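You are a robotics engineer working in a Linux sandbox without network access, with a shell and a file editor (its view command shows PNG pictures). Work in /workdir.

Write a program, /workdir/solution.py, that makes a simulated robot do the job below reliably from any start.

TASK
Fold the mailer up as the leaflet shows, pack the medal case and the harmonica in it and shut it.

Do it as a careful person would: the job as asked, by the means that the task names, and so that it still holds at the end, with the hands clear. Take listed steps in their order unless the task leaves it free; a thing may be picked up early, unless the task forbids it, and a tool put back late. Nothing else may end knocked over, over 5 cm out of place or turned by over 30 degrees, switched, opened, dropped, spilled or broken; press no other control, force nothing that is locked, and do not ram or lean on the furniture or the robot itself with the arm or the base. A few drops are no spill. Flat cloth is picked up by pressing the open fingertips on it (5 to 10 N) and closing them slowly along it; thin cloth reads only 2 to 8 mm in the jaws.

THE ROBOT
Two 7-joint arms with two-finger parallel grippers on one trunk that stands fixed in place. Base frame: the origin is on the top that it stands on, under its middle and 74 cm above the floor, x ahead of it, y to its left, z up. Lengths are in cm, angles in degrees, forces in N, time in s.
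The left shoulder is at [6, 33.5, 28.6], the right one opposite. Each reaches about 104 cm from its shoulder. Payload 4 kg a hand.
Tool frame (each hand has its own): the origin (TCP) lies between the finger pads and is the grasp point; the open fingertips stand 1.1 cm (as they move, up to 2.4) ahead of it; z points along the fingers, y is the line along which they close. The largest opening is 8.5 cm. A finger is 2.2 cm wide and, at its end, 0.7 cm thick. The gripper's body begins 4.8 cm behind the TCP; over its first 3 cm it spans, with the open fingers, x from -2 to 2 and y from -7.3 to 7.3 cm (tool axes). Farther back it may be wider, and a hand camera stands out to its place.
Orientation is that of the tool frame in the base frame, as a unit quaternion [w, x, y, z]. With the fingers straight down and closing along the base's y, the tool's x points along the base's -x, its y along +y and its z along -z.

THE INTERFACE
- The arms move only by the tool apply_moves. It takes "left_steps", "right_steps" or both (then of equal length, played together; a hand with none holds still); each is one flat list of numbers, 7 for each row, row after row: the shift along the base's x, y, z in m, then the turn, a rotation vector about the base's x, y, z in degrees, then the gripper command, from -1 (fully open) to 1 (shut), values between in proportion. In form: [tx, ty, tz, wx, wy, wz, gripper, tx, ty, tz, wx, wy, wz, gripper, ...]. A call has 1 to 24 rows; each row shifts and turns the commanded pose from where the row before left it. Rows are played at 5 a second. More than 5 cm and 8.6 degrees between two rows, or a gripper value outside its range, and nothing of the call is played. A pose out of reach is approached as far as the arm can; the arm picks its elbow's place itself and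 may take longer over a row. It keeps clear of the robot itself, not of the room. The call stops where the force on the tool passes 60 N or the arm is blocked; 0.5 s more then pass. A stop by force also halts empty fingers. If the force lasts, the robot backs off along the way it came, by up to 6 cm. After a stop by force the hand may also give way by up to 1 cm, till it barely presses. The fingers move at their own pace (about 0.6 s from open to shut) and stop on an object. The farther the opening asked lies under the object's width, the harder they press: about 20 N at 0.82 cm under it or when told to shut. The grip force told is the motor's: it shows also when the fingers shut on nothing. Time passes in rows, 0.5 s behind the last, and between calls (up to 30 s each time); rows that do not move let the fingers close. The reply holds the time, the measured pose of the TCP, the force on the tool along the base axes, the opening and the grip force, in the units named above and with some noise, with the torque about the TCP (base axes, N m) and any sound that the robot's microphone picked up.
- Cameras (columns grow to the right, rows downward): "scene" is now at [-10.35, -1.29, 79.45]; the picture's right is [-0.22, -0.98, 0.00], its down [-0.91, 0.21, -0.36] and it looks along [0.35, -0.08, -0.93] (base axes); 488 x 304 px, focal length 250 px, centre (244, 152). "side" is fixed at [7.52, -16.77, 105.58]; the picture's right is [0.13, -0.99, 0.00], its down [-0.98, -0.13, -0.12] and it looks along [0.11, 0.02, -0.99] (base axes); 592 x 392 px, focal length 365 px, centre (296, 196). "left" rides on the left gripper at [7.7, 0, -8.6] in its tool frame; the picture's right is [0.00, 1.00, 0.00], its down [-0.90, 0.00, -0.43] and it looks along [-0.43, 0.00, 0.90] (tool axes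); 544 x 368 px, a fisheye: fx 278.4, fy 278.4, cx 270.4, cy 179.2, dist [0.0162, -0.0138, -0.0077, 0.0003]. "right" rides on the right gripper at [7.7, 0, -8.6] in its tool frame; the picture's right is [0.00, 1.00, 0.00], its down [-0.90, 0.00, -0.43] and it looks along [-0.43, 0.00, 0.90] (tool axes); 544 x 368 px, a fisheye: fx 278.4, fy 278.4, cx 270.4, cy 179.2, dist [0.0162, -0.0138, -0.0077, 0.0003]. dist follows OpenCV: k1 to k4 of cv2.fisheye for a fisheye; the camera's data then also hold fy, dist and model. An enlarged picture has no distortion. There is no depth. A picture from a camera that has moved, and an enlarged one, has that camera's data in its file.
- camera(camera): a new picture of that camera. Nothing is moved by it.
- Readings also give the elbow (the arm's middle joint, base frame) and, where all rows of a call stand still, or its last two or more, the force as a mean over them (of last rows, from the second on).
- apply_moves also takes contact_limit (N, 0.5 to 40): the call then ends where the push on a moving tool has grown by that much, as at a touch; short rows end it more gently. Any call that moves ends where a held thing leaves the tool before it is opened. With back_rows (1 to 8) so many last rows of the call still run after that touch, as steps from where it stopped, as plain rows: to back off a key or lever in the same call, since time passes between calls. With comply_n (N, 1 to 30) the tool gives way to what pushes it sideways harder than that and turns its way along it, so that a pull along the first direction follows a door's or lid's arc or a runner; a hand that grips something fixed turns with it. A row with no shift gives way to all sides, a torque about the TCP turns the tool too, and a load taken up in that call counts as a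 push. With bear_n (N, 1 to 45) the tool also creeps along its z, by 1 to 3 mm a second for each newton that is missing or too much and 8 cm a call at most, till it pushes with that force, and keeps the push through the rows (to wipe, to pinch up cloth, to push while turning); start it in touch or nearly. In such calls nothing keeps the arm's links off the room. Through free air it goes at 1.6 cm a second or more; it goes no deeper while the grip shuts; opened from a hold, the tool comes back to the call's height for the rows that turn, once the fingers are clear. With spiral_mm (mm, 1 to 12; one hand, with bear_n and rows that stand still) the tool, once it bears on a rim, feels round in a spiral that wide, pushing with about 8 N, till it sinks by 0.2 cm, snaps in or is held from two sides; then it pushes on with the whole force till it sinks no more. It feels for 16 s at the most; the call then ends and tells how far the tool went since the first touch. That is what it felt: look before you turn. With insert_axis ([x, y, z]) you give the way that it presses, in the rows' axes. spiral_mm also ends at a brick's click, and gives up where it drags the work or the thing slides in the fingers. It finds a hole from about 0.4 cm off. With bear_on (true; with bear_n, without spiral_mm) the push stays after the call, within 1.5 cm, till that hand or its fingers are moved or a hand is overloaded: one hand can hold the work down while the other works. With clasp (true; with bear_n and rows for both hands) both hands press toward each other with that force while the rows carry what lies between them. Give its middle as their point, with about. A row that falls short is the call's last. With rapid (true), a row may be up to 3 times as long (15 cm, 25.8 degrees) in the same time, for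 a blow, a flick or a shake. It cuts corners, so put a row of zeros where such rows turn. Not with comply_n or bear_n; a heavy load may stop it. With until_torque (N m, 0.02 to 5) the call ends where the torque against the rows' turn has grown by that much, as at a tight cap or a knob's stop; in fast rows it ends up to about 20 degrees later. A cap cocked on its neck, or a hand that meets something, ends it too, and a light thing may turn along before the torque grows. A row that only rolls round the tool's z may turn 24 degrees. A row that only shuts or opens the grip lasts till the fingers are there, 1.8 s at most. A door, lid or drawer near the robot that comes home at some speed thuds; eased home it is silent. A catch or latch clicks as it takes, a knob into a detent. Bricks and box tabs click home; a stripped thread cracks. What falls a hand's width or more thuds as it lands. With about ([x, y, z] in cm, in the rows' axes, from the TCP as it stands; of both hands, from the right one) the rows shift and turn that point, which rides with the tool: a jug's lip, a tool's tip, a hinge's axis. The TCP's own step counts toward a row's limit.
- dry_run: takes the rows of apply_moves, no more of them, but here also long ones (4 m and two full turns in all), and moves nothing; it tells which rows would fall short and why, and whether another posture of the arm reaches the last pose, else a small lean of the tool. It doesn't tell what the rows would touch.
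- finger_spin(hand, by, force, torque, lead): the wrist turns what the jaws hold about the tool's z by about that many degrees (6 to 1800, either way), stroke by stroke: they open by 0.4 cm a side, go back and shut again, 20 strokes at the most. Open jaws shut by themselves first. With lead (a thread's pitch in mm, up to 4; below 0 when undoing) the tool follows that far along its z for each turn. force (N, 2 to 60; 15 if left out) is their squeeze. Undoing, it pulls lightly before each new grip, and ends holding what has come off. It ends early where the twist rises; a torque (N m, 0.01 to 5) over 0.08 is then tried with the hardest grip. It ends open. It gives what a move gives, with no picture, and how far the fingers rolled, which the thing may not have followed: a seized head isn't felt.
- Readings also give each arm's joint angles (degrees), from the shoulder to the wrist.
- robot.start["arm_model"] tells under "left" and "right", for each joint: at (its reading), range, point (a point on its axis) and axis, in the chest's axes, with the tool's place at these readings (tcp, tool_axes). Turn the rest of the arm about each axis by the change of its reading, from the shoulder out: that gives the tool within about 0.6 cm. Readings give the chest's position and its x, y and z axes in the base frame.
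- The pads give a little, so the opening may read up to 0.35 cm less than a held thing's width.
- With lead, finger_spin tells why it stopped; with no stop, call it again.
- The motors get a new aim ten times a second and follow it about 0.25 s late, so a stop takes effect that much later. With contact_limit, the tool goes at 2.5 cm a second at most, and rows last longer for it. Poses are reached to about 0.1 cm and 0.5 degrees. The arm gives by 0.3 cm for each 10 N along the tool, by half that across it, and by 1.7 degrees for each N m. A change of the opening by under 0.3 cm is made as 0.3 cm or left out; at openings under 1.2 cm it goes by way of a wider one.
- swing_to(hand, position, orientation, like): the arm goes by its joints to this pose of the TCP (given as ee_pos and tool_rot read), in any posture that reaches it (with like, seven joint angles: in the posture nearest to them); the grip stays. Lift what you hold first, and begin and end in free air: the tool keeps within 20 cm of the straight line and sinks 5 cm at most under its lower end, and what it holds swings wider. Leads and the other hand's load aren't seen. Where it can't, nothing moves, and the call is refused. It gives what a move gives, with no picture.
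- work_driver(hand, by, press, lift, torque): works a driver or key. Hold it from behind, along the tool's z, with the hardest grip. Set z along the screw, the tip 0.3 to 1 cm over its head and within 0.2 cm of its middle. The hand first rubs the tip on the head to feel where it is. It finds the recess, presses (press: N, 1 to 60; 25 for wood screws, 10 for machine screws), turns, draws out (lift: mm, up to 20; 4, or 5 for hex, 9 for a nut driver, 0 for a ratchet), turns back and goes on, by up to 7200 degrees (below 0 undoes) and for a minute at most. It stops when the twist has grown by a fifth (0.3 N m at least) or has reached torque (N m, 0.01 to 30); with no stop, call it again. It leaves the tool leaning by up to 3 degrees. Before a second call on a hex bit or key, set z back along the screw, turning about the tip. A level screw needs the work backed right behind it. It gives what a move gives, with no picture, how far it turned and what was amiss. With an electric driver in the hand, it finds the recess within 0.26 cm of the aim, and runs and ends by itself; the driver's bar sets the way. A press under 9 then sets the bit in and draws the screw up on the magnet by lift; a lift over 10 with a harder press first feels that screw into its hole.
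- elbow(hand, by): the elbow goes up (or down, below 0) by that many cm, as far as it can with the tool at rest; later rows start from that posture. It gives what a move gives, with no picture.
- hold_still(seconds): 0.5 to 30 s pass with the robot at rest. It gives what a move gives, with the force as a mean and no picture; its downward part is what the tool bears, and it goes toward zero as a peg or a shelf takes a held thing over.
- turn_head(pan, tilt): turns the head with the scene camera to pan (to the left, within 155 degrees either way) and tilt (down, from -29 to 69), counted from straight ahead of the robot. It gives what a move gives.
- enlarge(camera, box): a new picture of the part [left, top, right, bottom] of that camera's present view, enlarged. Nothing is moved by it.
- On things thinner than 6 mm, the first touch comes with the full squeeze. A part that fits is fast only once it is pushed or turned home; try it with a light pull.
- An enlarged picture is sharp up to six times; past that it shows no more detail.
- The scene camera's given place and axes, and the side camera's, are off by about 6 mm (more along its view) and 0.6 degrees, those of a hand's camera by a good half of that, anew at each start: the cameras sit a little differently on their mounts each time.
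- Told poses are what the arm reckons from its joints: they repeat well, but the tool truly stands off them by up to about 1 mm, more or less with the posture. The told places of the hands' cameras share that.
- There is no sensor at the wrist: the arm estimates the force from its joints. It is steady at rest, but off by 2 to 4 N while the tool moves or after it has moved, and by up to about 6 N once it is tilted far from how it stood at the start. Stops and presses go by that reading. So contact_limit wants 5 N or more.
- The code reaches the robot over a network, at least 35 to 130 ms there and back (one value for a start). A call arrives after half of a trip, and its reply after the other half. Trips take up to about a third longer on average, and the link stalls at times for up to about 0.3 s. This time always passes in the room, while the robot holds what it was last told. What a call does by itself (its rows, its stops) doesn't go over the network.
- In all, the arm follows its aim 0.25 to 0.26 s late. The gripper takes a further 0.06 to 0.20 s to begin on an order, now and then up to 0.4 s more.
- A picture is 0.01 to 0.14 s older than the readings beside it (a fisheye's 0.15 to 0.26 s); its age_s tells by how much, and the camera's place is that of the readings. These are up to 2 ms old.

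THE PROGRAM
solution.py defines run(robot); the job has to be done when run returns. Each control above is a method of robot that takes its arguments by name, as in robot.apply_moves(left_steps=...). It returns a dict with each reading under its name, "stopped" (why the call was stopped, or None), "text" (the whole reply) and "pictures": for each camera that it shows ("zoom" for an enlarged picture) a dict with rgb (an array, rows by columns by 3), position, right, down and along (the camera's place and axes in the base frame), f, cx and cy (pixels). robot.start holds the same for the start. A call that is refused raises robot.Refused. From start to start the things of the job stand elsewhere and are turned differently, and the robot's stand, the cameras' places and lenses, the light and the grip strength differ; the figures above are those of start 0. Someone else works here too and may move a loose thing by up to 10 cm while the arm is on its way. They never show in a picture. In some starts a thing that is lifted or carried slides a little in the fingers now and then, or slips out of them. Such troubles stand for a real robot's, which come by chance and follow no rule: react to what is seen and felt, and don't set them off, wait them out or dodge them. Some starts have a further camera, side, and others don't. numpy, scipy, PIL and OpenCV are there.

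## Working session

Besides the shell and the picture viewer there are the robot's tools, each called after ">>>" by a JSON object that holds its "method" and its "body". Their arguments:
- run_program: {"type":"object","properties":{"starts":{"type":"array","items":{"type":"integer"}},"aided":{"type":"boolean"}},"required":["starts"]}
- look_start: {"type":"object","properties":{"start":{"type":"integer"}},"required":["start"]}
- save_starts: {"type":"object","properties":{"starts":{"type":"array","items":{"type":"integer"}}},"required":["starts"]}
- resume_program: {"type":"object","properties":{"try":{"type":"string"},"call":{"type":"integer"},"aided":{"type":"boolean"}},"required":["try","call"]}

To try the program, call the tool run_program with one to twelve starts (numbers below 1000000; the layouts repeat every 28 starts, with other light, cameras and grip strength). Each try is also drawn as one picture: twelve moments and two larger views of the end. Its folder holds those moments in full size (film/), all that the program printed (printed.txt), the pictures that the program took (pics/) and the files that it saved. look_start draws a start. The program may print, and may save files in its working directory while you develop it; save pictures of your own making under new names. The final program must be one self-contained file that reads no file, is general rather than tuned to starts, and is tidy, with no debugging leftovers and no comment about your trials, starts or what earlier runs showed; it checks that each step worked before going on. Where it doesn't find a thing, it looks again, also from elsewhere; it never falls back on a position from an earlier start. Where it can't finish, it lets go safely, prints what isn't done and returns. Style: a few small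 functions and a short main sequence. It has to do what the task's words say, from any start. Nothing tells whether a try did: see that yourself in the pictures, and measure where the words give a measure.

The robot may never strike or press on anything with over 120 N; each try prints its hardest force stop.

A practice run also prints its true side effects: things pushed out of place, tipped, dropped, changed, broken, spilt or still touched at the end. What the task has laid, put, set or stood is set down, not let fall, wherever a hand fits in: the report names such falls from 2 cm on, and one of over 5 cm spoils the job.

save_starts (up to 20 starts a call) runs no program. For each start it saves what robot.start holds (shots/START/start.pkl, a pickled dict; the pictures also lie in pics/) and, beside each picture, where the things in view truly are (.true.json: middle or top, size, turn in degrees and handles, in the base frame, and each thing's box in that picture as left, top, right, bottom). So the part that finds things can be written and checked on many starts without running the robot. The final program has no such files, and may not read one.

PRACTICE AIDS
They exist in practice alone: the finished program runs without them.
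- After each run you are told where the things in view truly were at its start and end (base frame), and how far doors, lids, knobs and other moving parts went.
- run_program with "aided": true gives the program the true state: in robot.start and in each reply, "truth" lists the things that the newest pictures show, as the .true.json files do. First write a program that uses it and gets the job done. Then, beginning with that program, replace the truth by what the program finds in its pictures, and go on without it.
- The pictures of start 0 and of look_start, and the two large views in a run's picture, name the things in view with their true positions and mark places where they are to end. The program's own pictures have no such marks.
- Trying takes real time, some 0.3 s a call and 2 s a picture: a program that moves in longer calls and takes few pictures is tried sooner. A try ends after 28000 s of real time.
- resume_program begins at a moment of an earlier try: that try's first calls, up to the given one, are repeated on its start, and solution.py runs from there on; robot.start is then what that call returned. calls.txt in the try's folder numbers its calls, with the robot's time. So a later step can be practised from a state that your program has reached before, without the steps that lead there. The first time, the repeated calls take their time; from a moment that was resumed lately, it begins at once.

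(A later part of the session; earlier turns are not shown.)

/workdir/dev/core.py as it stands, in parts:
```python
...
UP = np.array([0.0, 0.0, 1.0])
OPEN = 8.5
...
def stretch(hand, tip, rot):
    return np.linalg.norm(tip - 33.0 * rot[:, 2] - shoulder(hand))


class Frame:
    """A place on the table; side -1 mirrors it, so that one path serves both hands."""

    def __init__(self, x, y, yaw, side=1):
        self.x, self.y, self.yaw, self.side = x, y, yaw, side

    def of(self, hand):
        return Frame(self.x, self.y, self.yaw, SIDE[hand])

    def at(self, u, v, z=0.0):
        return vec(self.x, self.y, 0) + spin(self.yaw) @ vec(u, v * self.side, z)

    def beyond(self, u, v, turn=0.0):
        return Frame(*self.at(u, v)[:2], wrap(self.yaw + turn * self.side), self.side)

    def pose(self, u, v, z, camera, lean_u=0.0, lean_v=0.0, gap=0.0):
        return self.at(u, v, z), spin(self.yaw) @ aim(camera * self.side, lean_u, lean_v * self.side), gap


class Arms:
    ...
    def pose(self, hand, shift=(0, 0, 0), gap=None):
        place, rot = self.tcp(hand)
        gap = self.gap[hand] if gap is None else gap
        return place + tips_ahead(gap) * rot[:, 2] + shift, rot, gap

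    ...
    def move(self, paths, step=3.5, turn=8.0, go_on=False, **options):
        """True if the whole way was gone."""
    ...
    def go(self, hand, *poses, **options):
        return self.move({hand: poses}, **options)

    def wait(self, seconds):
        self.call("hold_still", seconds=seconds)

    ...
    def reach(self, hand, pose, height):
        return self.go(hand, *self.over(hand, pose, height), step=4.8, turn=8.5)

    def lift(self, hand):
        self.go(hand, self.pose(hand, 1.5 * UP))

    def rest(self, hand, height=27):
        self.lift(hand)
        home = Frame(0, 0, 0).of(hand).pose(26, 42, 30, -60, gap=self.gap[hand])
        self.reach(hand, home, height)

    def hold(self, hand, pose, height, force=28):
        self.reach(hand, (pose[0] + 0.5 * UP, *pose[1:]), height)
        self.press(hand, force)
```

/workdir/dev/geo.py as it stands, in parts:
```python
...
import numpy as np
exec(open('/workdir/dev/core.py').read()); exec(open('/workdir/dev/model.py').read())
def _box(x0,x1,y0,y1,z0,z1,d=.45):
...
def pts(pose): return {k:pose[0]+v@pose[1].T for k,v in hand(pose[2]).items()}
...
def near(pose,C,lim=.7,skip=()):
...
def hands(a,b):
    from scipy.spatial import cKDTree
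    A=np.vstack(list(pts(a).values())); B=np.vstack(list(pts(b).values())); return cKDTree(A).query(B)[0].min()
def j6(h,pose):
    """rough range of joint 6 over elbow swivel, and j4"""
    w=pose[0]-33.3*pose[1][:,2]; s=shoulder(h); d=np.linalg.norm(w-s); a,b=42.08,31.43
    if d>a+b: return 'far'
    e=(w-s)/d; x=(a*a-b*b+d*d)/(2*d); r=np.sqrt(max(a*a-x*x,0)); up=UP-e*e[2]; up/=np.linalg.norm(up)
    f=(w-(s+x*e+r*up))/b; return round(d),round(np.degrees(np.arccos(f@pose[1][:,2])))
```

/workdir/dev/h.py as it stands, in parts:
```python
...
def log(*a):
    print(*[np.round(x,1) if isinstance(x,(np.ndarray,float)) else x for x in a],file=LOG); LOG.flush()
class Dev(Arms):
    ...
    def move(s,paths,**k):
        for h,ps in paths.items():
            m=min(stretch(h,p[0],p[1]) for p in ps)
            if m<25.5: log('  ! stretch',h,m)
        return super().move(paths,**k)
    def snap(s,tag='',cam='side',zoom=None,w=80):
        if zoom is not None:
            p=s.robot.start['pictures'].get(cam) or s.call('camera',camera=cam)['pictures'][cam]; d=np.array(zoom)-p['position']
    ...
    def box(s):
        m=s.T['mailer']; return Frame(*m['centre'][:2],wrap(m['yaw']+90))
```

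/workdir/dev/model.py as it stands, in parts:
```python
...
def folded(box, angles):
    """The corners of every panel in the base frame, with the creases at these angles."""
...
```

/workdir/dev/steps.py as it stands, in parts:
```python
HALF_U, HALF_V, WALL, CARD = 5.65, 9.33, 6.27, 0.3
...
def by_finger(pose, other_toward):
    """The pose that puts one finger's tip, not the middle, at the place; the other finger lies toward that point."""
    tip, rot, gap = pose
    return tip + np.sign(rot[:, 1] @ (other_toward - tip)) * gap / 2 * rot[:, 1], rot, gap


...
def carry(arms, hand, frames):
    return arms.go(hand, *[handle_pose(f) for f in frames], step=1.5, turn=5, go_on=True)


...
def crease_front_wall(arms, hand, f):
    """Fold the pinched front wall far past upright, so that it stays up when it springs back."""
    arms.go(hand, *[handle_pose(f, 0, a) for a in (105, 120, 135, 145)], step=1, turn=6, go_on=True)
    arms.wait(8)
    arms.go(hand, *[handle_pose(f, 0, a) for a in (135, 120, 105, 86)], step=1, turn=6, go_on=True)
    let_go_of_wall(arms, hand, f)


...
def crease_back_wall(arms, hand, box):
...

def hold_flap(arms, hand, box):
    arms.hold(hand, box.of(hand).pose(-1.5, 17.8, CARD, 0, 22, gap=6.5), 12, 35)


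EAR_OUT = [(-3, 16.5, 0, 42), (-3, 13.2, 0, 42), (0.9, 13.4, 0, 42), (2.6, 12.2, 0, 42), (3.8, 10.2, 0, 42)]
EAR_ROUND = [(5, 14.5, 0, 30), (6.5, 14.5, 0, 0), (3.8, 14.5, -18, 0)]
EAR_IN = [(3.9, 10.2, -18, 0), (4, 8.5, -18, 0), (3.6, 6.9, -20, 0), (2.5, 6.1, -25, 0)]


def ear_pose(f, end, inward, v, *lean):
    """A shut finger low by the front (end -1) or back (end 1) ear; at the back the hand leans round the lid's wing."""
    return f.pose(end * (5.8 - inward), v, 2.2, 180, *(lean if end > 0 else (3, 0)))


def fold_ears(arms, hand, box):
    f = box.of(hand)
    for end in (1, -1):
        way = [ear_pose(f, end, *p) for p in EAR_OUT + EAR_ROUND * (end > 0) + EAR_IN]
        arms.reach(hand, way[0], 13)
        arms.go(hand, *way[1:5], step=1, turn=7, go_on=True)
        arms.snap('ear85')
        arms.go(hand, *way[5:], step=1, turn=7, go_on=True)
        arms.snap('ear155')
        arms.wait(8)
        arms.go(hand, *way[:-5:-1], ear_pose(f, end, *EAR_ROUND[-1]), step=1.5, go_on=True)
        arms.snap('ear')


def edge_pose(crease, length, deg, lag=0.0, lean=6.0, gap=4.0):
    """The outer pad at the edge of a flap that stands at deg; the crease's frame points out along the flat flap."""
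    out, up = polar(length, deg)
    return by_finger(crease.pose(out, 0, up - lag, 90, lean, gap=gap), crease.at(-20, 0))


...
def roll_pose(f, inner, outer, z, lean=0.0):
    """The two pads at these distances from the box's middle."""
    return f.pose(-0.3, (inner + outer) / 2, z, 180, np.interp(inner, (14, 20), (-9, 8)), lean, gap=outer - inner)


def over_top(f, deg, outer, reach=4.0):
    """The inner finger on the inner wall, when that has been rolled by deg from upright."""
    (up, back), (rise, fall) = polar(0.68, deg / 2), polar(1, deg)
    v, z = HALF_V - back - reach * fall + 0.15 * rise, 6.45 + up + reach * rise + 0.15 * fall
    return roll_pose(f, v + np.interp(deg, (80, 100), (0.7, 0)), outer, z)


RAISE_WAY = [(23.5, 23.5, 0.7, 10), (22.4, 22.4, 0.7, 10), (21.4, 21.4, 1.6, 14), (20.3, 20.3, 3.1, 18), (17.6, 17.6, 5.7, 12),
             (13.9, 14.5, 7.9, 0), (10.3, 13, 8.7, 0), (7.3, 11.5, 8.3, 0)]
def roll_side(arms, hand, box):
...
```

```bash
cd /workdir && python3 - <<'E'
s=open('dev/steps.py').read()
a=s.index('def hold_flap');b=s.index('def edge_pose')
s=s[:a]+'''def hold_flap(arms, hand, box):
    arms.hold(hand, box.of(hand).pose(-3, 17, CARD, 0, 22, gap=OPEN), 12, 38)


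EAR_WAY = [(-2.8, 16), (-2.8, 13.1), (-1.25, 13.1), (1, 12.9), (2.5, 11.5), (3.4, 9.6), (4, 7.7), (3.3, 6.1), (2.1, 5.5)]


def ear_pose(f, end, inward, v):
    """A shut finger low by the front (end -1) or back (end 1) ear; at the back the hand leans out, under the lid's wing."""
    if end > 0:
        return f.pose(5.8 - inward, v, 2.8, 180, 0, 58)
    return f.pose(inward - 5.8, v + 0.4, 2.0, 180, -3)


def fold_ear(arms, hand, box, end):
    f = box.of(hand)
    way = [ear_pose(f, end, *p) for p in EAR_WAY]
    arms.reach(hand, way[0], 13)
    arms.go(hand, *way[1:6], step=1, go_on=True)
    arms.snap('ear85')
    arms.go(hand, *way[6:], step=1, go_on=True)
    arms.snap('ear155')
    arms.wait(8)
    arms.go(hand, *way[:4:-1], ear_pose(f, end, 3.4, 16), step=1.5, go_on=True)
    arms.snap('ear')


'''+s[b:]
open('dev/steps.py','w').write(s)
E
cat > /tmp/g.py <<'E'
exec(open('/workdir/dev/geo.py').read()); exec(open('/workdir/dev/steps.py').read())
b=Frame(23.8,6.2,10); f=b.of('right')
H=b.of('left').pose(-3, 17, CARD, 0, 22, gap=8.5)
print(j6('left',H),near(H,folded(b,{'front':85,'back':85,'lid':11}),1))
for end in (1,-1):
  for p in EAR_WAY+[(3.4,16)]:
    C=folded(b,{'front':85,'back':85,'lid':11,'right back ear':90 if end<0 else 0})
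    P=ear_pose(f,end,*p)
    print(end,p,j6('right',P),round(hands(P,H),1),near(P,C,.8,skip=['right back ear' if end>0 else 'right front ear']))
E
python3 /tmp/g.py
cat > dev/t.py <<'E'
def run(robot):
    s=Dev(robot); s.gap.update(left=6.5,right=0); b=Frame(23.8,6.2,10); s.quiet=False
    s.lift('left'); hold_flap(s,'left',b)
    fold_ear(s,'right',b,1); fold_ear(s,'right',s.box(),-1)
    roll_side(s,'right',s.box())
E
dev/mk steps t
```

```text
(26, 24) ['finger/left outer -0.1', 'finger/left inner -0.1', 'base/left wing 0.1', 'cam/left wing 0.3']
1 (-2.8, 16) (35, 58) 26.1 []
1 (-2.8, 13.1) (34, 58) 23.3 []
1 (-1.25, 13.1) (33, 57) 22.9 []
1 (1, 12.9) (31, 57) 22.4 []
1 (2.5, 11.5) (29, 57) 20.9 []
1 (3.4, 9.6) (28, 58) 19.0 []
1 (4, 7.7) (27, 60) 17.1 []
1 (3.3, 6.1) (28, 60) 15.5 ['base/right wing 0.7', 'block/right wing 0.7']
1 (2.1, 5.5) (29, 60) 15.0 ['link/back 0.2', 'link/lid 0.1', 'link/right wing -0.1', 'base/right wing -0.1']
1 (3.4, 16) (29, 55) 25.4 []
-1 (-2.8, 16) (25, 8) 20.5 []
-1 (-2.8, 13.1) (27, 12) 17.8 []
-1 (-1.25, 13.1) (28, 13) 17.4 []
-1 (1, 12.9) (30, 14) 16.8 []
-1 (2.5, 11.5) (32, 17) 15.3 ['link/front 0.5']
-1 (3.4, 9.6) (34, 19) 13.5 []
-1 (4, 7.7) (35, 21) 11.6 []
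-1 (3.3, 6.1) (36, 23) 10.0 []
-1 (2.1, 5.5) (36, 23) 9.4 ['link/front 0.1']
-1 (3.4, 16) (29, 13) 19.8 []
```

```bash
cd /workdir && sed -i 's/pose(-3, 17, CARD/pose(-3, 17.4, CARD/; s/(3.3, 6.1), (2.1, 5.5)\]/(3.3, 6.0), (2.3, 5.4)]/' dev/steps.py && dev/mk steps t
```

```text
(no output)
```

>>> {"method": "resume_program", "body": {"try": "030_start19", "call": 40, "aided": true}}

```text
start 19: the program ran to its end; ended at 198 s after 77 calls; force stops 0; side effects: none; picture: runs/037_start19/film.png
truly, at the start (base frame, cm): mailer middle [20.2, -0.4, 0.2], turned 63.0 degrees; medal case middle [16.4, -39.7, 1.0], turned -122.0 degrees; mailer inside top [19.9, -0.2, 0.3], turned 63.0 degrees; harmonica middle [28.0, 41.8, 1.0], turned 156.0 degrees; mailer right front ear middle [33.2, 5.8, 0.2], turned to -0.0 degrees (shut 90.0, open 0.0); mailer right inner wall middle [29.1, 16.8, 0.2], turned to 0.0 degrees (shut 90.0, open 0.0); mailer right wall top middle [27.5, 13.8, 0.2], turned to 0.0 degrees (shut 90.0, open 0.0); mailer right outer wall middle [25.9, 10.7, 0.2], turned to -0.0 degrees (shut 90.0, open 0.0); mailer front wall middle [28.0, -4.4, 0.2], turned to 0.0 degrees (shut 90.0, open 0.0); mailer right back ear middle [17.8, 13.8, 0.2], turned to 0.0 degrees (shut 90.0, open 0.0); fan vane middle [-1.5, -78.7, 3.0], turned -90.0 degrees; fan vane middle [-1.5, -66.3, 3.0], turned 90.0 degrees; mailer back wall middle [12.4, 3.6, 0.2], turned to -0.0 degrees (shut 90.0, open 0.0); mailer right lid wing middle [9.5, 16.9, 0.2], turned to 0.0 degrees (shut 90.0, open 0.0)
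truly, at the end (base frame, cm): mailer middle [25.6, 15.1, 0.2], turned -92.0 degrees; medal case middle [16.4, -39.7, 1.0], turned -122.0 degrees; mailer inside top [26.0, 15.1, 0.3], turned -92.0 degrees; harmonica middle [28.0, 41.8, 1.0], turned 156.0 degrees; mailer right outer wall middle [25.2, 2.6, 0.2], turned to 0.0 degrees (shut 90.0, open 0.0); mailer right front ear middle [19.1, 3.8, 3.1], turned to 1.3 degrees (shut 90.0, open 0.0); mailer right back ear middle [31.5, 3.5, 3.1], turned to -3.0 degrees (shut 90.0, open 0.0); mailer right wall top middle [25.1, -0.9, 0.2], turned to -0.4 degrees (shut 90.0, open 0.0); mailer right lid wing middle [31.5, 4.4, 11.9], turned to 0.1 degrees (shut 90.0, open 0.0); mailer left front ear middle [19.6, 26.8, 3.1], turned to -1.1 degrees (shut 90.0, open 0.0); mailer right inner wall middle [25.0, -4.3, 0.2], turned to 0.4 degrees (shut 90.0, open 0.0); mailer front wall middle [19.3, 15.3, 3.2], turned to 79.3 degrees (shut 90.0, open 0.0); mailer back wall middle [31.7, 14.9, 3.3], turned to 81.8 degrees (shut 90.0, open 0.0); mailer left lid wing middle [32.1, 25.5, 11.9], turned to 0.3 degrees (shut 90.0, open 0.0); mailer lid middle [31.8, 14.9, 11.9], turned to 11.2 degrees (shut 90.0, open 0.0); mailer left outer wall middle [25.9, 27.6, 0.2], turned to 0.0 degrees (shut 90.0, open 0.0)
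truly, parts that move: mailer right front ear turns from 90 (shut) to 0 (open) degrees: -0 at the start, -1.1 to 2.1 on the way, 1.3 at the end; mailer right inner wall turns from 90 (shut) to 0 (open) degrees: 0 at the start, 0 to 0.5 on the way, 0.4 at the end; mailer right wall top turns from 90 (shut) to 0 (open) degrees: 0 at the start, -0.5 to 0 on the way, -0.4 at the end; mailer right outer wall turns from 90 (shut) to 0 (open) degrees: -0 at the start, -0 to 0.2 on the way, 0 at the end; mailer front wall turns from 90 (shut) to 0 (open) degrees: 0 at the start, 0 to 86.8 on the way, 79.3 at the end; mailer right back ear turns from 90 (shut) to 0 (open) degrees: 0 at the start, -4.9 to 0 on the way, -3 at the end; mailer back wall turns from 90 (shut) to 0 (open) degrees: -0 at the start, -0 to 84 on the way, 81.8 at the end; mailer right lid wing turns from 90 (shut) to 0 (open) degrees: 0 at the start, 0 to 0.1 on the way, 0.1 at the end
```

```bash
cd /workdir && dev/lg
```

```text
#1 t=111 l[18.8, 23.4, 1.0] F[2, 1, 2] g6.4 j4,6,7=[142, 22, -26] stopped in row 1 (left hand): the held thing left the tool; the commanded pose is now the measured one
  ! stretch left 23.0
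#2 t=113 l[18.5, 23.2, 12.2] F[2, 1, 0] g8.5 j4,6,7=[145, 36, -37] left hand OOR: row 6 (row 6: joint 4 at its end (1 is at the shoulder); short by 0.4 cm and 6.0 degrees)
  ! stretch left 24.6
#3 t=114 l[18.5, 23.4, 11.5] F[0, -1, 2] g8.5 j4,6,7=[146, 35, -40] left hand OOR: row 2 (row 2: joint 4 at its end (1 is at the shoulder); short by 0.0 cm and 0.0 degrees)
#4 t=119 r[33.4, -9.4, 12.9] F[-1, 0, 1] g0.0 j4,6,7=[142, 1, 85]
#5 t=123 r[35.0, -8.0, 2.7] F[-2, 0, 1] g0.0 j4,6,7=[124, 24, 154]
#6 t=126 r[27.8, -2.8, 2.7] F[2, -1, 1] g0.0 j4,6,7=[137, -8, 146]
#8 SNAP ear85 ([21.2, 6.8, 0.2], -4.0, 0) BW=84 D=11 RBE=-3
#9 t=128 r[28.1, 1.5, 2.7] F[0, 0, 2] g0.0 j4,6,7=[135, -14, 144]
#11 SNAP ear155 ([20.5, 7.5, 0.2], -7.0, 0) BW=84 LBE=-5 D=11 RBE=-3
#12 t=137
#13 t=140 r[28.8, -9.1, 2.8] F[-1, -1, 1] g0.0 j4,6,7=[135, 14, 150]
#15 SNAP ear ([20.5, 7.5, 0.2], -7.0, 0) LBE=-5 RBE=-3
#16 t=144 r[9.9, -7.8, 1.9] F[0, 2, 2] g0.0 j4,6,7=[140, 22, 31]
#17 t=147 r[16.9, -2.2, 2.0] F[-1, -1, 5] g0.0 j4,6,7=[128, 31, 50]
#19 SNAP ear85 ([23.7, 10.7, 0.2], 0.0, 0) FW=87 LBE=-5 RBE=-3 RFE=2
#20 t=149 r[16.3, 2.2, 1.9] F[2, 1, 2] g0.0 j4,6,7=[120, 36, 51]
#22 SNAP ear155 ([25.3, 14.1, 0.2], -3.0, 0) FW=79 D=11 RBE=-3
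#23 t=158
#24 t=160 r[16.0, -8.6, 1.9] F[-1, 2, 3] g0.0 j4,6,7=[140, 22, 42]
#26 SNAP ear ([25.5, 13.9, 0.2], -1.0, 0) FW=79 LBE=-5 D=11
#27 t=162 r[25.3, -7.1, 0.3] F[2, 0, 6] g4.0 j4,6,7=[134, 16, 70]
#28 t=168 r[25.2, -3.8, 3.9] F[0, 0, 0] g4.0 j4,6,7=[128, 28, 77]
#29 t=169 r[25.2, -3.2, 4.3] F[0, 1, 0] g4.0 j4,6,7=[127, 29, 78]
#31 SNAP p1 ([25.6, 15.1, 0.2], -2.0, 0) FW=79 D=11 RBE=-3
#32 t=171 r[25.1, -7.2, 0.4] F[-1, 0, 2] g4.0 j4,6,7=[134, 16, 69]
#34 SNAP p2 ([25.6, 15.1, 0.2], -2.0, 0) FW=79 D=11 RBE=-3
#35 t=176 r[25.2, -2.1, 4.1] F[0, -1, 2] g4.0 j4,6,7=[125, 29, 77]
#37 SNAP p3 ([25.6, 15.1, 0.2], -2.0, 0) FW=79 D=11 RBE=-3
#38 t=177 r[25.1, -6.5, 1.6] F[1, 1, 2] g4.0 j4,6,7=[133, 20, 72]
#40 SNAP p4 ([25.6, 15.1, 0.2], -2.0, 0) FW=79 D=11 RBE=-3
#41 t=179 r[24.8, -9.5, 0.7] F[1, 1, 1] g0.0 j4,6,7=[134, 18, 89]
#42 t=181 r[24.9, -6.4, 3.2] F[0, -1, 2] g0.0 j4,6,7=[135, 13, 91]
#44 SNAP up ([25.6, 15.1, 0.2], -2.0, 0) FW=79 D=11 RBE=-3
#45 t=182 r[24.9, -3.6, 5.8] F[1, -1, 1] g0.0 j4,6,7=[131, 22, 82]
#47 SNAP up ([25.6, 15.1, 0.2], -2.0, 0) FW=79 D=11 RBE=-3
#48 t=184 r[25.0, -0.2, 8.0] F[0, 2, 2] g0.6 j4,6,7=[119, 43, 70]
#50 SNAP up ([25.6, 15.1, 0.2], -2.0, 0) FW=79 D=11 RBE=-3
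#51 t=185 r[25.0, 2.3, 8.7] F[2, 0, 2] g2.7 j4,6,7=[114, 47, 71]
#53 SNAP up ([25.6, 15.1, 0.2], -2.0, 0) BW=82 FW=79 D=11 RBE=-3
#54 t=187 r[25.0, 4.5, 8.3] F[1, 0, 1] g4.2 j4,6,7=[111, 48, 70]
#56 SNAP up ([25.6, 15.1, 0.2], -2.0, 0) BW=82 FW=79 D=11 RBE=-3
#57 t=189 r[25.1, 5.8, 6.8] F[0, 1, 1] g6.4 j4,6,7=[110, 46, 68]
#59 SNAP (95, 11.3) ([25.6, 15.1, 0.2], -2.0, 0) BW=82 FW=79 D=11 RBE=-3
#60 t=190 r[25.2, 6.1, 5.7] F[1, 0, 2] g5.6 j4,6,7=[110, 45, 67]
#62 SNAP (110, 10.6) ([25.6, 15.1, 0.2], -2.0, 0) BW=82 FW=79 D=11 RBE=-3
#63 t=192 r[25.1, 5.9, 3.3] F[0, 2, 2] g3.0 j4,6,7=[111, 43, 64]
#65 SNAP (150, 9.55) ([25.6, 15.1, 0.2], -2.0, 0) BW=82 FW=79 D=11 RBE=-3
#66 t=193 r[25.1, 5.3, 2.7] F[-1, 4, 1] g1.6 j4,6,7=[112, 41, 63]
#68 SNAP (170, 9.5) ([25.6, 15.1, 0.2], -2.0, 0) BW=82 FW=79 D=11 RBE=-3
#69 t=194 r[25.1, 5.0, 2.6] F[0, 2, 1] g0.9 j4,6,7=[113, 41, 63]
#71 SNAP (180, 9.45) ([25.6, 15.1, 0.2], -2.0, 0) BW=82 FW=79 D=11 RBE=-3
#72 t=196 r[25.1, 5.0, 2.6] F[0, 2, 1] g0.0 j4,6,7=[113, 41, 63]
#74 SNAP pinched ([25.6, 15.1, 0.2], -2.0, 0) BW=82 FW=79 D=11 RBE=-3
#75 t=197 r[25.1, 5.0, 2.5] F[1, 3, 2] g3.0 j4,6,7=[113, 40, 62]
#77 SNAP open ([25.6, 15.1, 0.2], -2.0, 0) BW=82 FW=79 D=11 RBE=-3
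```

```bash
cd /workdir && python3 - <<'E'
import json,glob
for i in (2,3,9,11,13,14,22):
    T={}
    for f in glob.glob(f'shots/{i}/pics/*.true.json')+glob.glob(f'shots/{i}/*.true.json'):
        j=json.load(open(f)); 
        for t in (j if isinstance(j,list) else j.get('things',j)):
            T[(t['name'],tuple(round(x) for x in t.get('centre',t.get('top',[0]))))]=t
    print(i,[(n,c,t.get('yaw'),[round(x) for x in t.get('size',[])]) for (n,c),t in T.items() if not n.startswith('mailer ') and abs(c[1])<60])
E
ls shots/2 shots/2/pics; dev/mont -w 488 -c 3 shots/2/pics/*scene.png shots/3/pics/*scene.png shots/9/pics/*scene.png shots/11/pics/*scene.png shots/13/pics/*scene.png shots/14/pics/*scene.png shots/22/pics/*scene.png
```

```text
2 [('mailer', (10, -15, 0), -81.0, [19, 11, 0]), ('medal case', (23, 13, 1), 61.0, [9, 5, 2]), ('harmonica', (21, -47, 1), -51.0, [10, 3, 2]), ('dock leaflet', (52, -35, 13), 90.0, [42, 19, 26]), ('desktop drive', (74, -46, 8), 180.0, [10, 3, 15]), ('desktop drive', (74, -39, 8), 0.0, [10, 3, 15]), ('wiping dock', (71, -13, 3), 90.0, [32, 14, 6]), ('laptop drive', (71, 11, 6), 0.0, [7, 1, 10])]
3 [('mailer', (12, -16, 0), -87.0, [19, 11, 0]), ('medal case', (18, 22, 1), 78.0, [9, 5, 2]), ('harmonica', (25, -43, 1), -44.0, [10, 3, 2]), ('wiping dock', (71, -13, 3), 90.0, [32, 14, 6]), ('laptop drive', (71, 11, 6), 0.0, [7, 1, 10]), ('dock leaflet', (52, -35, 13), 90.0, [42, 19, 26]), ('laptop drive', (71, 17, 6), 180.0, [7, 1, 10]), ('memory stick', (80, 10, 5), 180.0, [2, 1, 6]), ('stick holder', (74, 16, 2), 90.0, [18, 17, 3]), ('memory stick', (80, 14, 5), 0.0, [2, 1, 6])]
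9 [('mailer', (14, -1, 0), -99.0, [19, 11, 0]), ('medal case', (18, 29, 1), 4.0, [9, 5, 2]), ('harmonica', (17, -35, 1), -72.0, [10, 3, 2]), ('dock leaflet', (52, -25, 13), 90.0, [42, 19, 26]), ('laptop drive', (71, 21, 6), 0.0, [7, 1, 10]), ('desktop drive', (74, -29, 8), 0.0, [10, 3, 15]), ('laptop drive', (71, 27, 6), 180.0, [7, 1, 10]), ('desktop drive', (74, -36, 8), 180.0, [10, 3, 15])]
11 [('mailer', (13, -11, 0), -83.0, [19, 11, 0]), ('medal case', (11, 17, 1), -35.0, [9, 5, 2]), ('harmonica', (5, -48, 1), 44.0, [10, 3, 2]), ('dock leaflet', (52, -35, 13), 90.0, [42, 19, 26])]
13 [('mailer', (3, -17, 0), -81.0, [19, 11, 0]), ('medal case', (16, 8, 1), 24.0, [9, 5, 2]), ('harmonica', (18, -38, 1), -71.0, [10, 3, 2]), ('dock leaflet', (47, -40, 13), 90.0, [42, 19, 26]), ('desktop drive', (69, -51, 8), 180.0, [10, 3, 15]), ('desktop drive', (69, -44, 8), 0.0, [10, 3, 15]), ('drive holder', (69, -48, 2), 90.0, [13, 13, 3]), ('laptop drive', (66, 6, 6), 0.0, [7, 1, 10]), ('laptop drive', (66, 12, 6), 180.0, [7, 1, 10])]
14 [('mailer', (2, -16, 0), -85.0, [19, 11, 0]), ('medal case', (16, 14, 1), -167.0, [9, 5, 2]), ('harmonica', (20, -53, 1), 141.0, [10, 3, 2]), ('laptop drive', (66, 6, 6), 0.0, [7, 1, 10]), ('dock leaflet', (47, -40, 13), 90.0, [42, 19, 26]), ('laptop drive', (66, 12, 6), 180.0, [7, 1, 10]), ('wiping dock', (66, -18, 3), 90.0, [32, 14, 6]), ('memory stick', (75, 4, 5), 180.0, [2, 1, 6]), ('memory stick', (75, 9, 5), 0.0, [2, 1, 6]), ('stick holder', (69, 11, 2), 90.0, [18, 17, 3]), ('memory stick', (75, 14, 5), 0.0, [2, 1, 6]), ('memory stick', (75, 18, 5), 180.0, [2, 1, 6]), ('desktop drive', (69, -51, 8), 180.0, [10, 3, 15])]
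22 [('mailer', (6, 18, 0), 92.0, [19, 11, 0]), ('medal case', (14, -18, 1), -157.0, [9, 5, 2]), ('harmonica', (0, 54, 1), -5.0, [10, 3, 2])]
shots/2:
pics
start.pkl

shots/2/pics:
000_left.json
000_left.png
000_left.true.json
000_right.json
000_right.png
000_right.true.json
000_scene.json
000_scene.png
000_scene.true.json
000_side.json
000_side.png
000_side.true.json
/workdir/runs/037_start19 7
```

View /workdir/v/a.png

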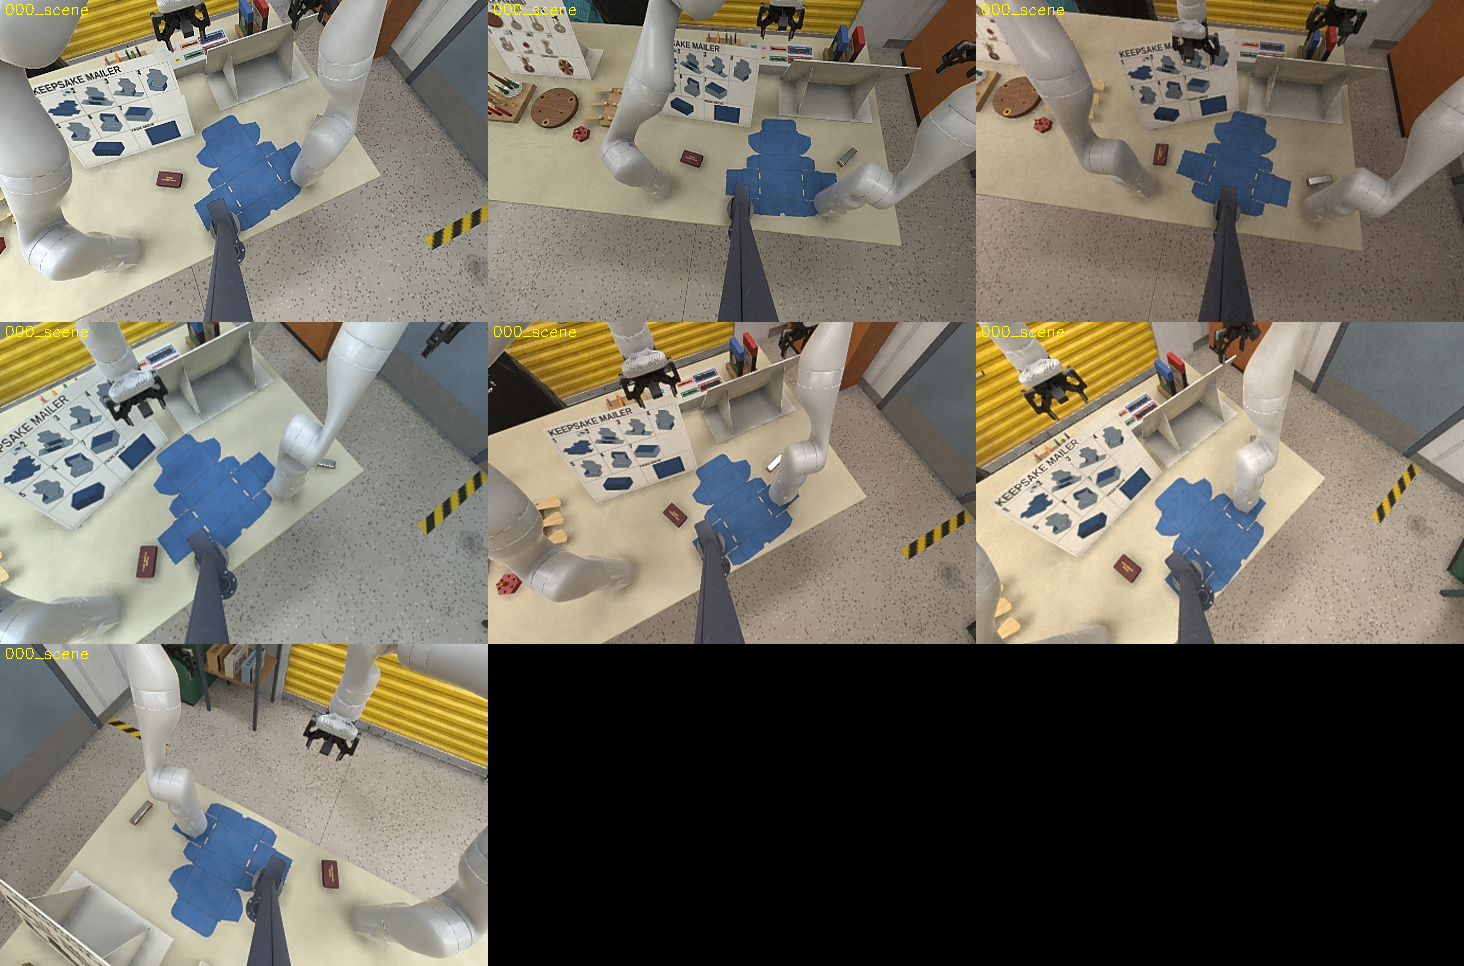

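```bash
cd /workdir && python3 - <<'E'
s=open('dev/core.py').read()
s=s.replace('''class Frame:''','''def unfolded(hand, pose, least=0):
    """The pose, tipped about the jaws' line just so far ahead that the elbow need not fold too tightly."""
    tip, rot, gap = pose
    for deg in range(least, 40):
        tipped = rot @ Rotation.from_euler("y", deg * np.sign(rot[1, 1]), degrees=True).as_matrix()
        if stretch(hand, tip, tipped) > 26.5:
            break
    return tip + UP * 1.1 * abs(tipped[2, 0]), tipped, gap


class Frame:''')
open('dev/core.py','w').write(s)
s=open('dev/steps.py').read()
a=s.index('def hold_flap');b=s.index('def edge_pose')
s=s[:a]+'''def hold_floor(arms, hand, box):
    arms.hold(hand, box.of(hand).pose(-2.3, 9.3, CARD, 180, gap=OPEN), 9, 38)


EAR_WAY = [(-2.8, 16), (-2.8, 13.1), (-1.25, 13.1), (1, 12.9), (2.5, 11.5), (3.4, 9.6), (4, 7.7), (3.3, 6.0), (2.3, 5.4)]


def ear_pose(hand, box, end, inward, v):
    """A shut finger low by the front (end -1) or back (end 1) ear; at the back the hand leans out, under the lid's wing."""
    f = box.of(hand)
    if end > 0:
        return unfolded(hand, f.pose(5.8 - inward, v, 2.8, 180, 0, 58), int(np.interp(inward, (-2, 2), (-16, 0))))
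    return unfolded(hand, f.pose(inward - 5.8, v + 0.4, 2.0, 180), -3)


def fold_ear(arms, hand, box, end):
    way = [ear_pose(hand, box, end, *p) for p in EAR_WAY]
    arms.reach(hand, way[0], 13)
    arms.go(hand, *way[1:6], step=1, go_on=True)
    arms.snap('ear85')
    arms.go(hand, *way[6:], step=1, go_on=True)
    arms.snap('ear155')
    arms.wait(8)
    arms.go(hand, *way[:4:-1], ear_pose(hand, box, end, 3.4, 16), step=1.5, go_on=True)
    arms.snap('ear')


'''+s[b:]
s=s.replace('''    return by_finger(crease.pose(out, 0, up - lag, 90, lean, gap=gap), crease.at(-20, 0))''','''    hand = "left" if crease.side > 0 else "right"
    return unfolded(hand, by_finger(crease.pose(out, 0, up - lag, 90, lean, gap=gap), crease.at(-20, 0)))''')
s=s.replace('''    return f.pose(-0.3, (inner + outer) / 2, z, 180, np.interp(inner, (14, 20), (-9, 8)), lean, gap=outer - inner)''','''    hand = "left" if f.side > 0 else "right"
    return unfolded(hand, f.pose(-0.3, (inner + outer) / 2, z, 180, 0, lean, gap=outer - inner), -9)''')
open('dev/steps.py','w').write(s)
s=open('dev/h.py').read()
s=s.replace("if m<25.5: log('  ! stretch',h,m)\n        return super().move(paths,**k)","""if m<25.5: log('  ! stretch',h,m)
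        ok=super().move(paths,**k)
        if not ok and s.strict and 'held thing' not in str(s.now['stopped']) and 'contact_limit' not in k: s.snap('ABORT'); raise SystemExit
        return ok""").replace("    quiet=False\n","    quiet=False; strict=True\n")
open('dev/h.py','w').write(s)
E
cat > /tmp/g.py <<'E'
exec(open('/workdir/dev/geo.py').read()); exec(open('/workdir/dev/steps.py').read())
import sys
b=Frame(*map(float,sys.argv[1:4])); f=b.of('right')
H=b.of('left').pose(-2.3, 9.3, CARD, 180, gap=8.5)
print(j6('left',H),near(H,folded(b,{'front':85,'back':85,'lid':11}),1))
def mx(P): return round(max(v[:,0].max() for v in pts(P).values()))
for end in (1,-1):
  for p in EAR_WAY+[(3.4,16)]:
    C=folded(b,{'front':85,'back':85,'lid':11,'right back ear':90 if end<0 else 0})
    P=ear_pose('right',b,end,*p)
    print(end,p,j6('right',P),mx(P),round(hands(P,H),1),near(P,C,.6,skip=['right back ear' if end>0 else 'right front ear']))
C=folded(b,{'front':85,'back':85,'lid':11,'right back ear':90,'right front ear':90})
for P in [roll_pose(f,*p) for p in RAISE_WAY]+[over_top(f,95,11.3),over_top(f,140,9.6),edge_pose(f.beyond(0,16.03,90),7,0)]:
    print(j6('right',P),mx(P),round(hands(P,H),1),near(P,C,.6))
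E
python3 /tmp/g.py 21 3 12
```

```text
(25, 6) ['finger/floor -0.0', 'finger/left outer -0.0']
1 (-2.8, 16) (27, 58) 38 19.2 []
1 (-2.8, 13.1) (27, 59) 38 16.6 []
1 (-1.25, 13.1) (27, 58) 37 16.0 []
1 (1, 12.9) (27, 55) 37 15.1 []
1 (2.5, 11.5) (28, 55) 37 13.5 []
1 (3.4, 9.6) (27, 56) 36 11.5 []
1 (4, 7.7) (27, 57) 36 9.6 []
1 (3.3, 6.0) (27, 59) 36 8.1 ['base/right wing 0.5', 'block/right wing 0.6']
1 (2.3, 5.4) (27, 59) 36 7.8 ['link/back 0.3', 'link/lid 0.2', 'link/right wing -0.1', 'base/right wing 0.0', 'block/right wing 0.6']
1 (3.4, 16) (28, 53) 37 17.8 []
-1 (-2.8, 16) (27, 22) 27 12.1 []
-1 (-2.8, 13.1) (27, 18) 24 9.4 []
-1 (-1.25, 13.1) (27, 15) 24 9.3 []
-1 (1, 12.9) (27, 12) 25 9.1 []
-1 (2.5, 11.5) (28, 12) 26 7.8 ['link/front 0.5']
-1 (3.4, 9.6) (30, 14) 26 6.0 []
-1 (4, 7.7) (32, 17) 26 4.2 []
-1 (3.3, 6.0) (32, 18) 25 2.7 []
-1 (2.3, 5.4) (32, 18) 24 2.3 ['link/front 0.3']
-1 (3.4, 16) (27, 13) 28 12.2 []
(27, 17) 35 20.8 []
(27, 17) 35 19.7 ['finger/right inner 0.4']
(27, 20) 35 19.6 []
(27, 25) 36 19.5 []
(27, 22) 32 16.6 []
(28, 21) 28 12.3 []
(30, 25) 27 9.7 []
(31, 26) 27 7.3 []
(32, 23) 27 4.6 []
(31, 17) 27 4.1 ['finger/right front ear 0.5', 'finger/right back ear 0.5']
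(27, 13) 33 17.1 ['finger/right inner 0.1']
```

```bash
cd /workdir && cat > dev/t.py <<'E'
def run(robot):
    s=Dev(robot); s.gap.update(left=8.5,right=0); s.quiet=True
    b=Frame(21.5,2.3,12); f=b.of('left')
    s.snap('0'); log(s.pose('right'))
    carry(s,'right',[f]); crease_front_wall(s,'right',f); s.snap('FW')
    crease_back_wall(s,'left',s.box()); s.snap('BW'); s.rest('right')
    s.quiet=False
    hold_floor(s,'left',s.box()); s.snap('held')
    fold_ear(s,'right',s.box(),1); fold_ear(s,'right',s.box(),-1)
    roll_side(s,'right',s.box())
E
dev/mk steps t; cat runs/026*/log.txt | head -12
```

```text
#1 t=52 r[15.3, 8.1, 2.9] F[0, 0, 2] g0.3 j4,6,7=[111, 37, -130]
#2 SNAP moved ([21.9, 4.0, 0.2], 12.0, 0) FW=90
#3 t=54 r[16.6, 8.5, 2.5] F[-1, 4, 2] g0.3 j4,6,7=[91, 68, -113]
#4 SNAP 120 ([22.0, 4.1, 0.2], 12.0, 0) FW=120
#5 t=56 r[17.1, 8.5, 2.1] F[0, 0, 4] g0.3 j4,6,7=[78, 83, -111]
#6 SNAP 135 ([21.9, 4.0, 0.2], 12.0, 0) FW=135
#7 t=57 r[17.4, 8.6, 2.0] F[0, -2, 7] g0.3 j4,6,7=[71, 91, -111]
#8 SNAP 142 ([22.0, 4.1, 0.2], 12.0, 1) FW=140 LFE=-6 RFE=-6
#9 t=58 r[17.6, 8.7, 1.9] F[0, 0, 11] g0.3 j4,6,7=[66, 96, -112]
#10 SNAP 148 ([22.0, 4.2, 0.3], 12.0, 1) FW=145 LFE=-15 RFE=-15
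#11 t=61 r[14.7, 8.1, 2.9] F[2, 1, 6] g0.3 j4,6,7=[116, 29, -141]
#12 SNAP 80 ([21.9, 4.1, 0.2], 12.0, 0) FW=80 LFE=-4 RFE=-4
```

>>> {"method": "resume_program", "body": {"try": "024_start19", "call": 19, "aided": true}}

```text
start 19: the program ran to its end; ended at 114 s after 27 calls; force stops 1, the hardest at 78 N; side effects: kb box lid is still touched; kb box left dust is still touched; picture: runs/038_start19/film.png
truly, at the start (base frame, cm): mailer middle [20.2, -0.4, 0.2], turned 63.0 degrees; medal case middle [16.4, -39.7, 1.0], turned -122.0 degrees; mailer inside top [19.9, -0.2, 0.3], turned 63.0 degrees; harmonica middle [28.0, 41.8, 1.0], turned 156.0 degrees; mailer right front ear middle [33.2, 5.8, 0.2], turned to -0.0 degrees (shut 90.0, open 0.0); mailer right inner wall middle [29.1, 16.8, 0.2], turned to 0.0 degrees (shut 90.0, open 0.0); mailer right wall top middle [27.5, 13.8, 0.2], turned to 0.0 degrees (shut 90.0, open 0.0); mailer right outer wall middle [25.9, 10.7, 0.2], turned to -0.0 degrees (shut 90.0, open 0.0); mailer front wall middle [28.0, -4.4, 0.2], turned to 0.0 degrees (shut 90.0, open 0.0); mailer right back ear middle [17.8, 13.8, 0.2], turned to 0.0 degrees (shut 90.0, open 0.0); fan vane middle [-1.5, -78.7, 3.0], turned -90.0 degrees; fan vane middle [-1.5, -66.3, 3.0], turned 90.0 degrees; mailer back wall middle [12.4, 3.6, 0.2], turned to -0.0 degrees (shut 90.0, open 0.0); mailer right lid wing middle [9.5, 16.9, 0.2], turned to 0.0 degrees (shut 90.0, open 0.0)
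truly, at the end (base frame, cm): mailer middle [18.6, 5.8, 0.2], turned -79.0 degrees; medal case middle [16.4, -39.7, 1.0], turned -122.0 degrees; mailer inside top [19.0, 5.9, 0.3], turned -79.0 degrees; harmonica middle [28.0, 41.8, 1.0], turned 156.0 degrees; mailer lid middle [14.2, 5.0, 5.9], turned to 16.8 degrees (shut 90.0, open 0.0); mailer left lid wing middle [12.0, 15.2, 5.6], turned to 7.6 degrees (shut 90.0, open 0.0); mailer back wall middle [21.7, 6.4, 2.1], turned to 142.8 degrees (shut 90.0, open 0.0); mailer front wall middle [12.5, 4.6, 3.2], turned to 79.9 degrees (shut 90.0, open 0.0); mailer left back ear middle [19.9, 17.7, 2.5], turned to -13.8 degrees (shut 90.0, open 0.0); mailer left front ear middle [10.1, 15.9, 3.1], turned to -5.0 degrees (shut 90.0, open 0.0); mailer left outer wall middle [16.2, 18.1, 0.2], turned to 0.4 degrees (shut 90.0, open 0.0); mailer left wall top middle [15.5, 21.5, 0.2], turned to 0.1 degrees (shut 90.0, open 0.0); mailer tuck flap middle [6.6, 3.5, 8.7], turned to 0.6 degrees (shut 90.0, open 0.0); mailer left inner wall middle [14.8, 24.9, 0.2], turned to 0.0 degrees (shut 90.0, open 0.0); mailer right lid wing middle [16.2, -5.4, 5.9], turned to 0.2 degrees (shut 90.0, open 0.0); mailer right back ear middle [24.4, -4.7, 2.5], turned to -13.8 degrees (shut 90.0, open 0.0)
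truly, parts that move: mailer right front ear turns from 90 (shut) to 0 (open) degrees: -0 at the start, -16.2 to -0 on the way, -4.6 at the end; mailer right inner wall turns from 90 (shut) to 0 (open) degrees: 0 at the start, 0 to 0.7 on the way, 0.6 at the end; mailer right wall top turns from 90 (shut) to 0 (open) degrees: 0 at the start, -0.6 to 0 on the way, -0.5 at the end; mailer right outer wall turns from 90 (shut) to 0 (open) degrees: -0 at the start, -0.2 to 0.1 on the way, -0.1 at the end; mailer front wall turns from 90 (shut) to 0 (open) degrees: 0 at the start, 0 to 143.7 on the way, 79.9 at the end; mailer right back ear turns from 90 (shut) to 0 (open) degrees: 0 at the start, -15.9 to 0.2 on the way, -13.8 at the end; mailer back wall turns from 90 (shut) to 0 (open) degrees: -0 at the start, -0 to 143.4 on the way, 142.8 at the end; mailer right lid wing turns from 90 (shut) to 0 (open) degrees: 0 at the start, 0 to 0.2 on the way, 0.2 at the end
```

```bash
cd /workdir && dev/lg
```

```text
#2 SNAP 0 ([19.8, 1.6, 0.2], 15.0, 0) FW=90
(array([12.97336566,  5.34911984,  2.9337398 ]), array([[ 2.60745404e-01, -9.65403529e-01, -2.80371402e-03],
       [-9.65407528e-01, -2.60745404e-01, -3.71962060e-04],
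       [-3.71962060e-04,  2.80371402e-03, -9.99996000e-01]]), 0)
#9 SNAP FW ([21.4, 2.4, 0.2], 12.0, 0) FW=85 LFE=-5 RFE=-5
#16 SNAP over ([21.3, 2.3, 0.2], 12.0, 0) BW=140 FW=85 LBE=-4 D=10 RBE=-4 RFE=-5
#20 SNAP BW ([21.3, 2.4, 0.2], 12.0, 0) BW=84 FW=85 LBE=-3 D=9 RBE=-3 RFE=-5
#21 t=101 r[25.5, -16.7, 0.7] F[0, 1, 0] g5.8 j4,6,7=[142, 9, -77] stopped in row 1 (right hand): the held thing left the tool; the commanded pose is now the measured one
#24 t=113 l[17.1, 10.7, 5.2] F[2, -2, 12] g8.6 j4,6,7=[140, 31, 42]
#25 t=114 l[16.8, 10.6, 4.9] F[0, 0, 11] g8.6 j4,6,7=[140, 30, 42] stopped in row 1 (left hand): the force on the tool passed its limit at 78 N (the readings are from after the stop); the
#27 SNAP ABORT ([18.6, 5.8, 0.2], 11.0, 0) BW=143 FW=80 LBE=-14 LFE=-5 LDW=8 D=17 RBE=-14
```

```bash
cd /workdir && sed -i 's/CARD, 180, gap=OPEN), 9, 38)/CARD, 180, gap=OPEN), 25, 38)/' dev/steps.py && cat > dev/t.py <<'E'
def run(robot):
    s=Dev(robot); s.gap.update(left=0,right=6); s.quiet=False
    s.snap('0'); s.rest('right')
    hold_floor(s,'left',s.box()); s.snap('held')
    fold_ear(s,'right',s.box(),1); fold_ear(s,'right',s.box(),-1)
    roll_side(s,'right',s.box())
E
dev/mk steps t; sed -n 37,42p runs/038*/calls.txt
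```

```text
37 100.3 s apply_moves
38 100.4 s camera
39 100.5 s camera
40 101.2 s apply_moves
41 106.7 s apply_moves
42 107.4 s apply_moves
```

>>> {"method": "resume_program", "body": {"try": "038_start19", "call": 39, "aided": true}}

```text
start 19: the program ran to its end; ended at 122 s after 13 calls; force stops 0; side effects: kb box is still touched; kb box left side is still touched; picture: runs/039_start19/film.png
truly, at the start (base frame, cm): mailer middle [20.2, -0.4, 0.2], turned 63.0 degrees; medal case middle [16.4, -39.7, 1.0], turned -122.0 degrees; mailer inside top [19.9, -0.2, 0.3], turned 63.0 degrees; harmonica middle [28.0, 41.8, 1.0], turned 156.0 degrees; mailer right front ear middle [33.2, 5.8, 0.2], turned to -0.0 degrees (shut 90.0, open 0.0); mailer right inner wall middle [29.1, 16.8, 0.2], turned to 0.0 degrees (shut 90.0, open 0.0); mailer right wall top middle [27.5, 13.8, 0.2], turned to 0.0 degrees (shut 90.0, open 0.0); mailer right outer wall middle [25.9, 10.7, 0.2], turned to -0.0 degrees (shut 90.0, open 0.0); mailer front wall middle [28.0, -4.4, 0.2], turned to 0.0 degrees (shut 90.0, open 0.0); mailer right back ear middle [17.8, 13.8, 0.2], turned to 0.0 degrees (shut 90.0, open 0.0); fan vane middle [-1.5, -78.7, 3.0], turned -90.0 degrees; fan vane middle [-1.5, -66.3, 3.0], turned 90.0 degrees; mailer back wall middle [12.4, 3.6, 0.2], turned to -0.0 degrees (shut 90.0, open 0.0); mailer right lid wing middle [9.5, 16.9, 0.2], turned to 0.0 degrees (shut 90.0, open 0.0)
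truly, at the end (base frame, cm): mailer middle [21.3, 2.3, 0.2], turned -78.0 degrees; medal case middle [16.4, -39.7, 1.0], turned -122.0 degrees; mailer inside top [21.7, 2.4, 0.3], turned -78.0 degrees; harmonica middle [28.0, 41.8, 1.0], turned 156.0 degrees; mailer left outer wall middle [18.7, 14.6, 0.1], turned to -0.1 degrees (shut 90.0, open 0.0); mailer left front ear middle [12.9, 12.3, 3.1], turned to -4.6 degrees (shut 90.0, open 0.0); mailer left wall top middle [18.0, 18.0, 0.1], turned to 0.7 degrees (shut 90.0, open 0.0); mailer left back ear middle [24.9, 14.8, 3.1], turned to -3.4 degrees (shut 90.0, open 0.0); mailer front wall middle [15.5, 1.1, 3.3], turned to 84.8 degrees (shut 90.0, open 0.0); mailer left inner wall middle [17.3, 21.3, 0.2], turned to 0.0 degrees (shut 90.0, open 0.0); mailer back wall middle [27.1, 3.6, 3.3], turned to 84.4 degrees (shut 90.0, open 0.0); mailer right lid wing middle [29.3, -6.7, 11.9], turned to 0.2 degrees (shut 90.0, open 0.0); mailer left lid wing middle [24.9, 13.9, 11.9], turned to 0.2 degrees (shut 90.0, open 0.0); mailer lid middle [27.1, 3.6, 11.9], turned to 9.1 degrees (shut 90.0, open 0.0); mailer right back ear middle [29.6, -7.6, 3.1], turned to -3.4 degrees (shut 90.0, open 0.0); mailer right inner wall middle [25.3, -16.6, 0.2], turned to 0.5 degrees (shut 90.0, open 0.0)
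truly, parts that move: mailer right front ear turns from 90 (shut) to 0 (open) degrees: -0 at the start, -16.2 to -0 on the way, -4.6 at the end; mailer right inner wall turns from 90 (shut) to 0 (open) degrees: 0 at the start, 0 to 0.7 on the way, 0.5 at the end; mailer right wall top turns from 90 (shut) to 0 (open) degrees: 0 at the start, -0.6 to 0 on the way, -0.5 at the end; mailer right outer wall turns from 90 (shut) to 0 (open) degrees: -0 at the start, -0.2 to 0.1 on the way, 0.1 at the end; mailer front wall turns from 90 (shut) to 0 (open) degrees: 0 at the start, 0 to 143.7 on the way, 84.8 at the end; mailer right back ear turns from 90 (shut) to 0 (open) degrees: 0 at the start, -15.9 to 0.2 on the way, -3.4 at the end; mailer back wall turns from 90 (shut) to 0 (open) degrees: -0 at the start, -0 to 143.4 on the way, 84.4 at the end; mailer right lid wing turns from 90 (shut) to 0 (open) degrees: 0 at the start, 0 to 0.2 on the way, 0.2 at the end
```

```bash
cd /workdir && dev/lg
```

```text
#2 SNAP 0 ([21.3, 2.4, 0.2], 12.0, 0) BW=84 FW=85 LBE=-3 D=9 RBE=-3 RFE=-5
#3 t=101 r[25.5, -16.7, 1.0] F[-1, 0, 0] g6.9 j4,6,7=[143, 9, -77] stopped in row 1 (right hand): the held thing left the tool; the commanded pose is now the measured one
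#4 t=107 r[26.1, -42.1, 30.0] F[-1, 2, 2] g6.0 j4,6,7=[116, 109, 3]
#5 t=108 r[26.1, -42.1, 30.0] F[-1, 2, 2] g6.0 j4,6,7=[116, 109, 3]
#6 t=113 l[17.0, 11.1, 21.0] F[2, 1, 1] g8.5 j4,6,7=[125, 56, 109]
#7 t=115 l[17.0, 11.0, 0.8] F[2, -2, 2] g8.5 j4,6,7=[143, 7, 55]
#8 t=117 l[17.1, 11.0, 0.2] F[2, 3, 38] g8.6 j4,6,7=[144, 4, 53]
#10 SNAP held ([21.3, 2.3, 0.2], 12.0, 0) BW=84 FW=85 LBE=-3 LFE=-5 D=9 RFE=-5
  ! stretch right 25.1
#11 t=122 r[32.2, -17.0, 16.0] F[1, -1, 2] g0.0 j4,6,7=[145, 117, 38] right hand OOR: row 16 (row 16: joint 4, 6 at its end (1 is at the shoulder); short by 1.2 cm and 6.0 degrees)
#13 SNAP ABORT ([21.3, 2.3, 0.2], 12.0, 0) BW=84 FW=85 LBE=-3 LFE=-5 D=9 RBE=-3
```

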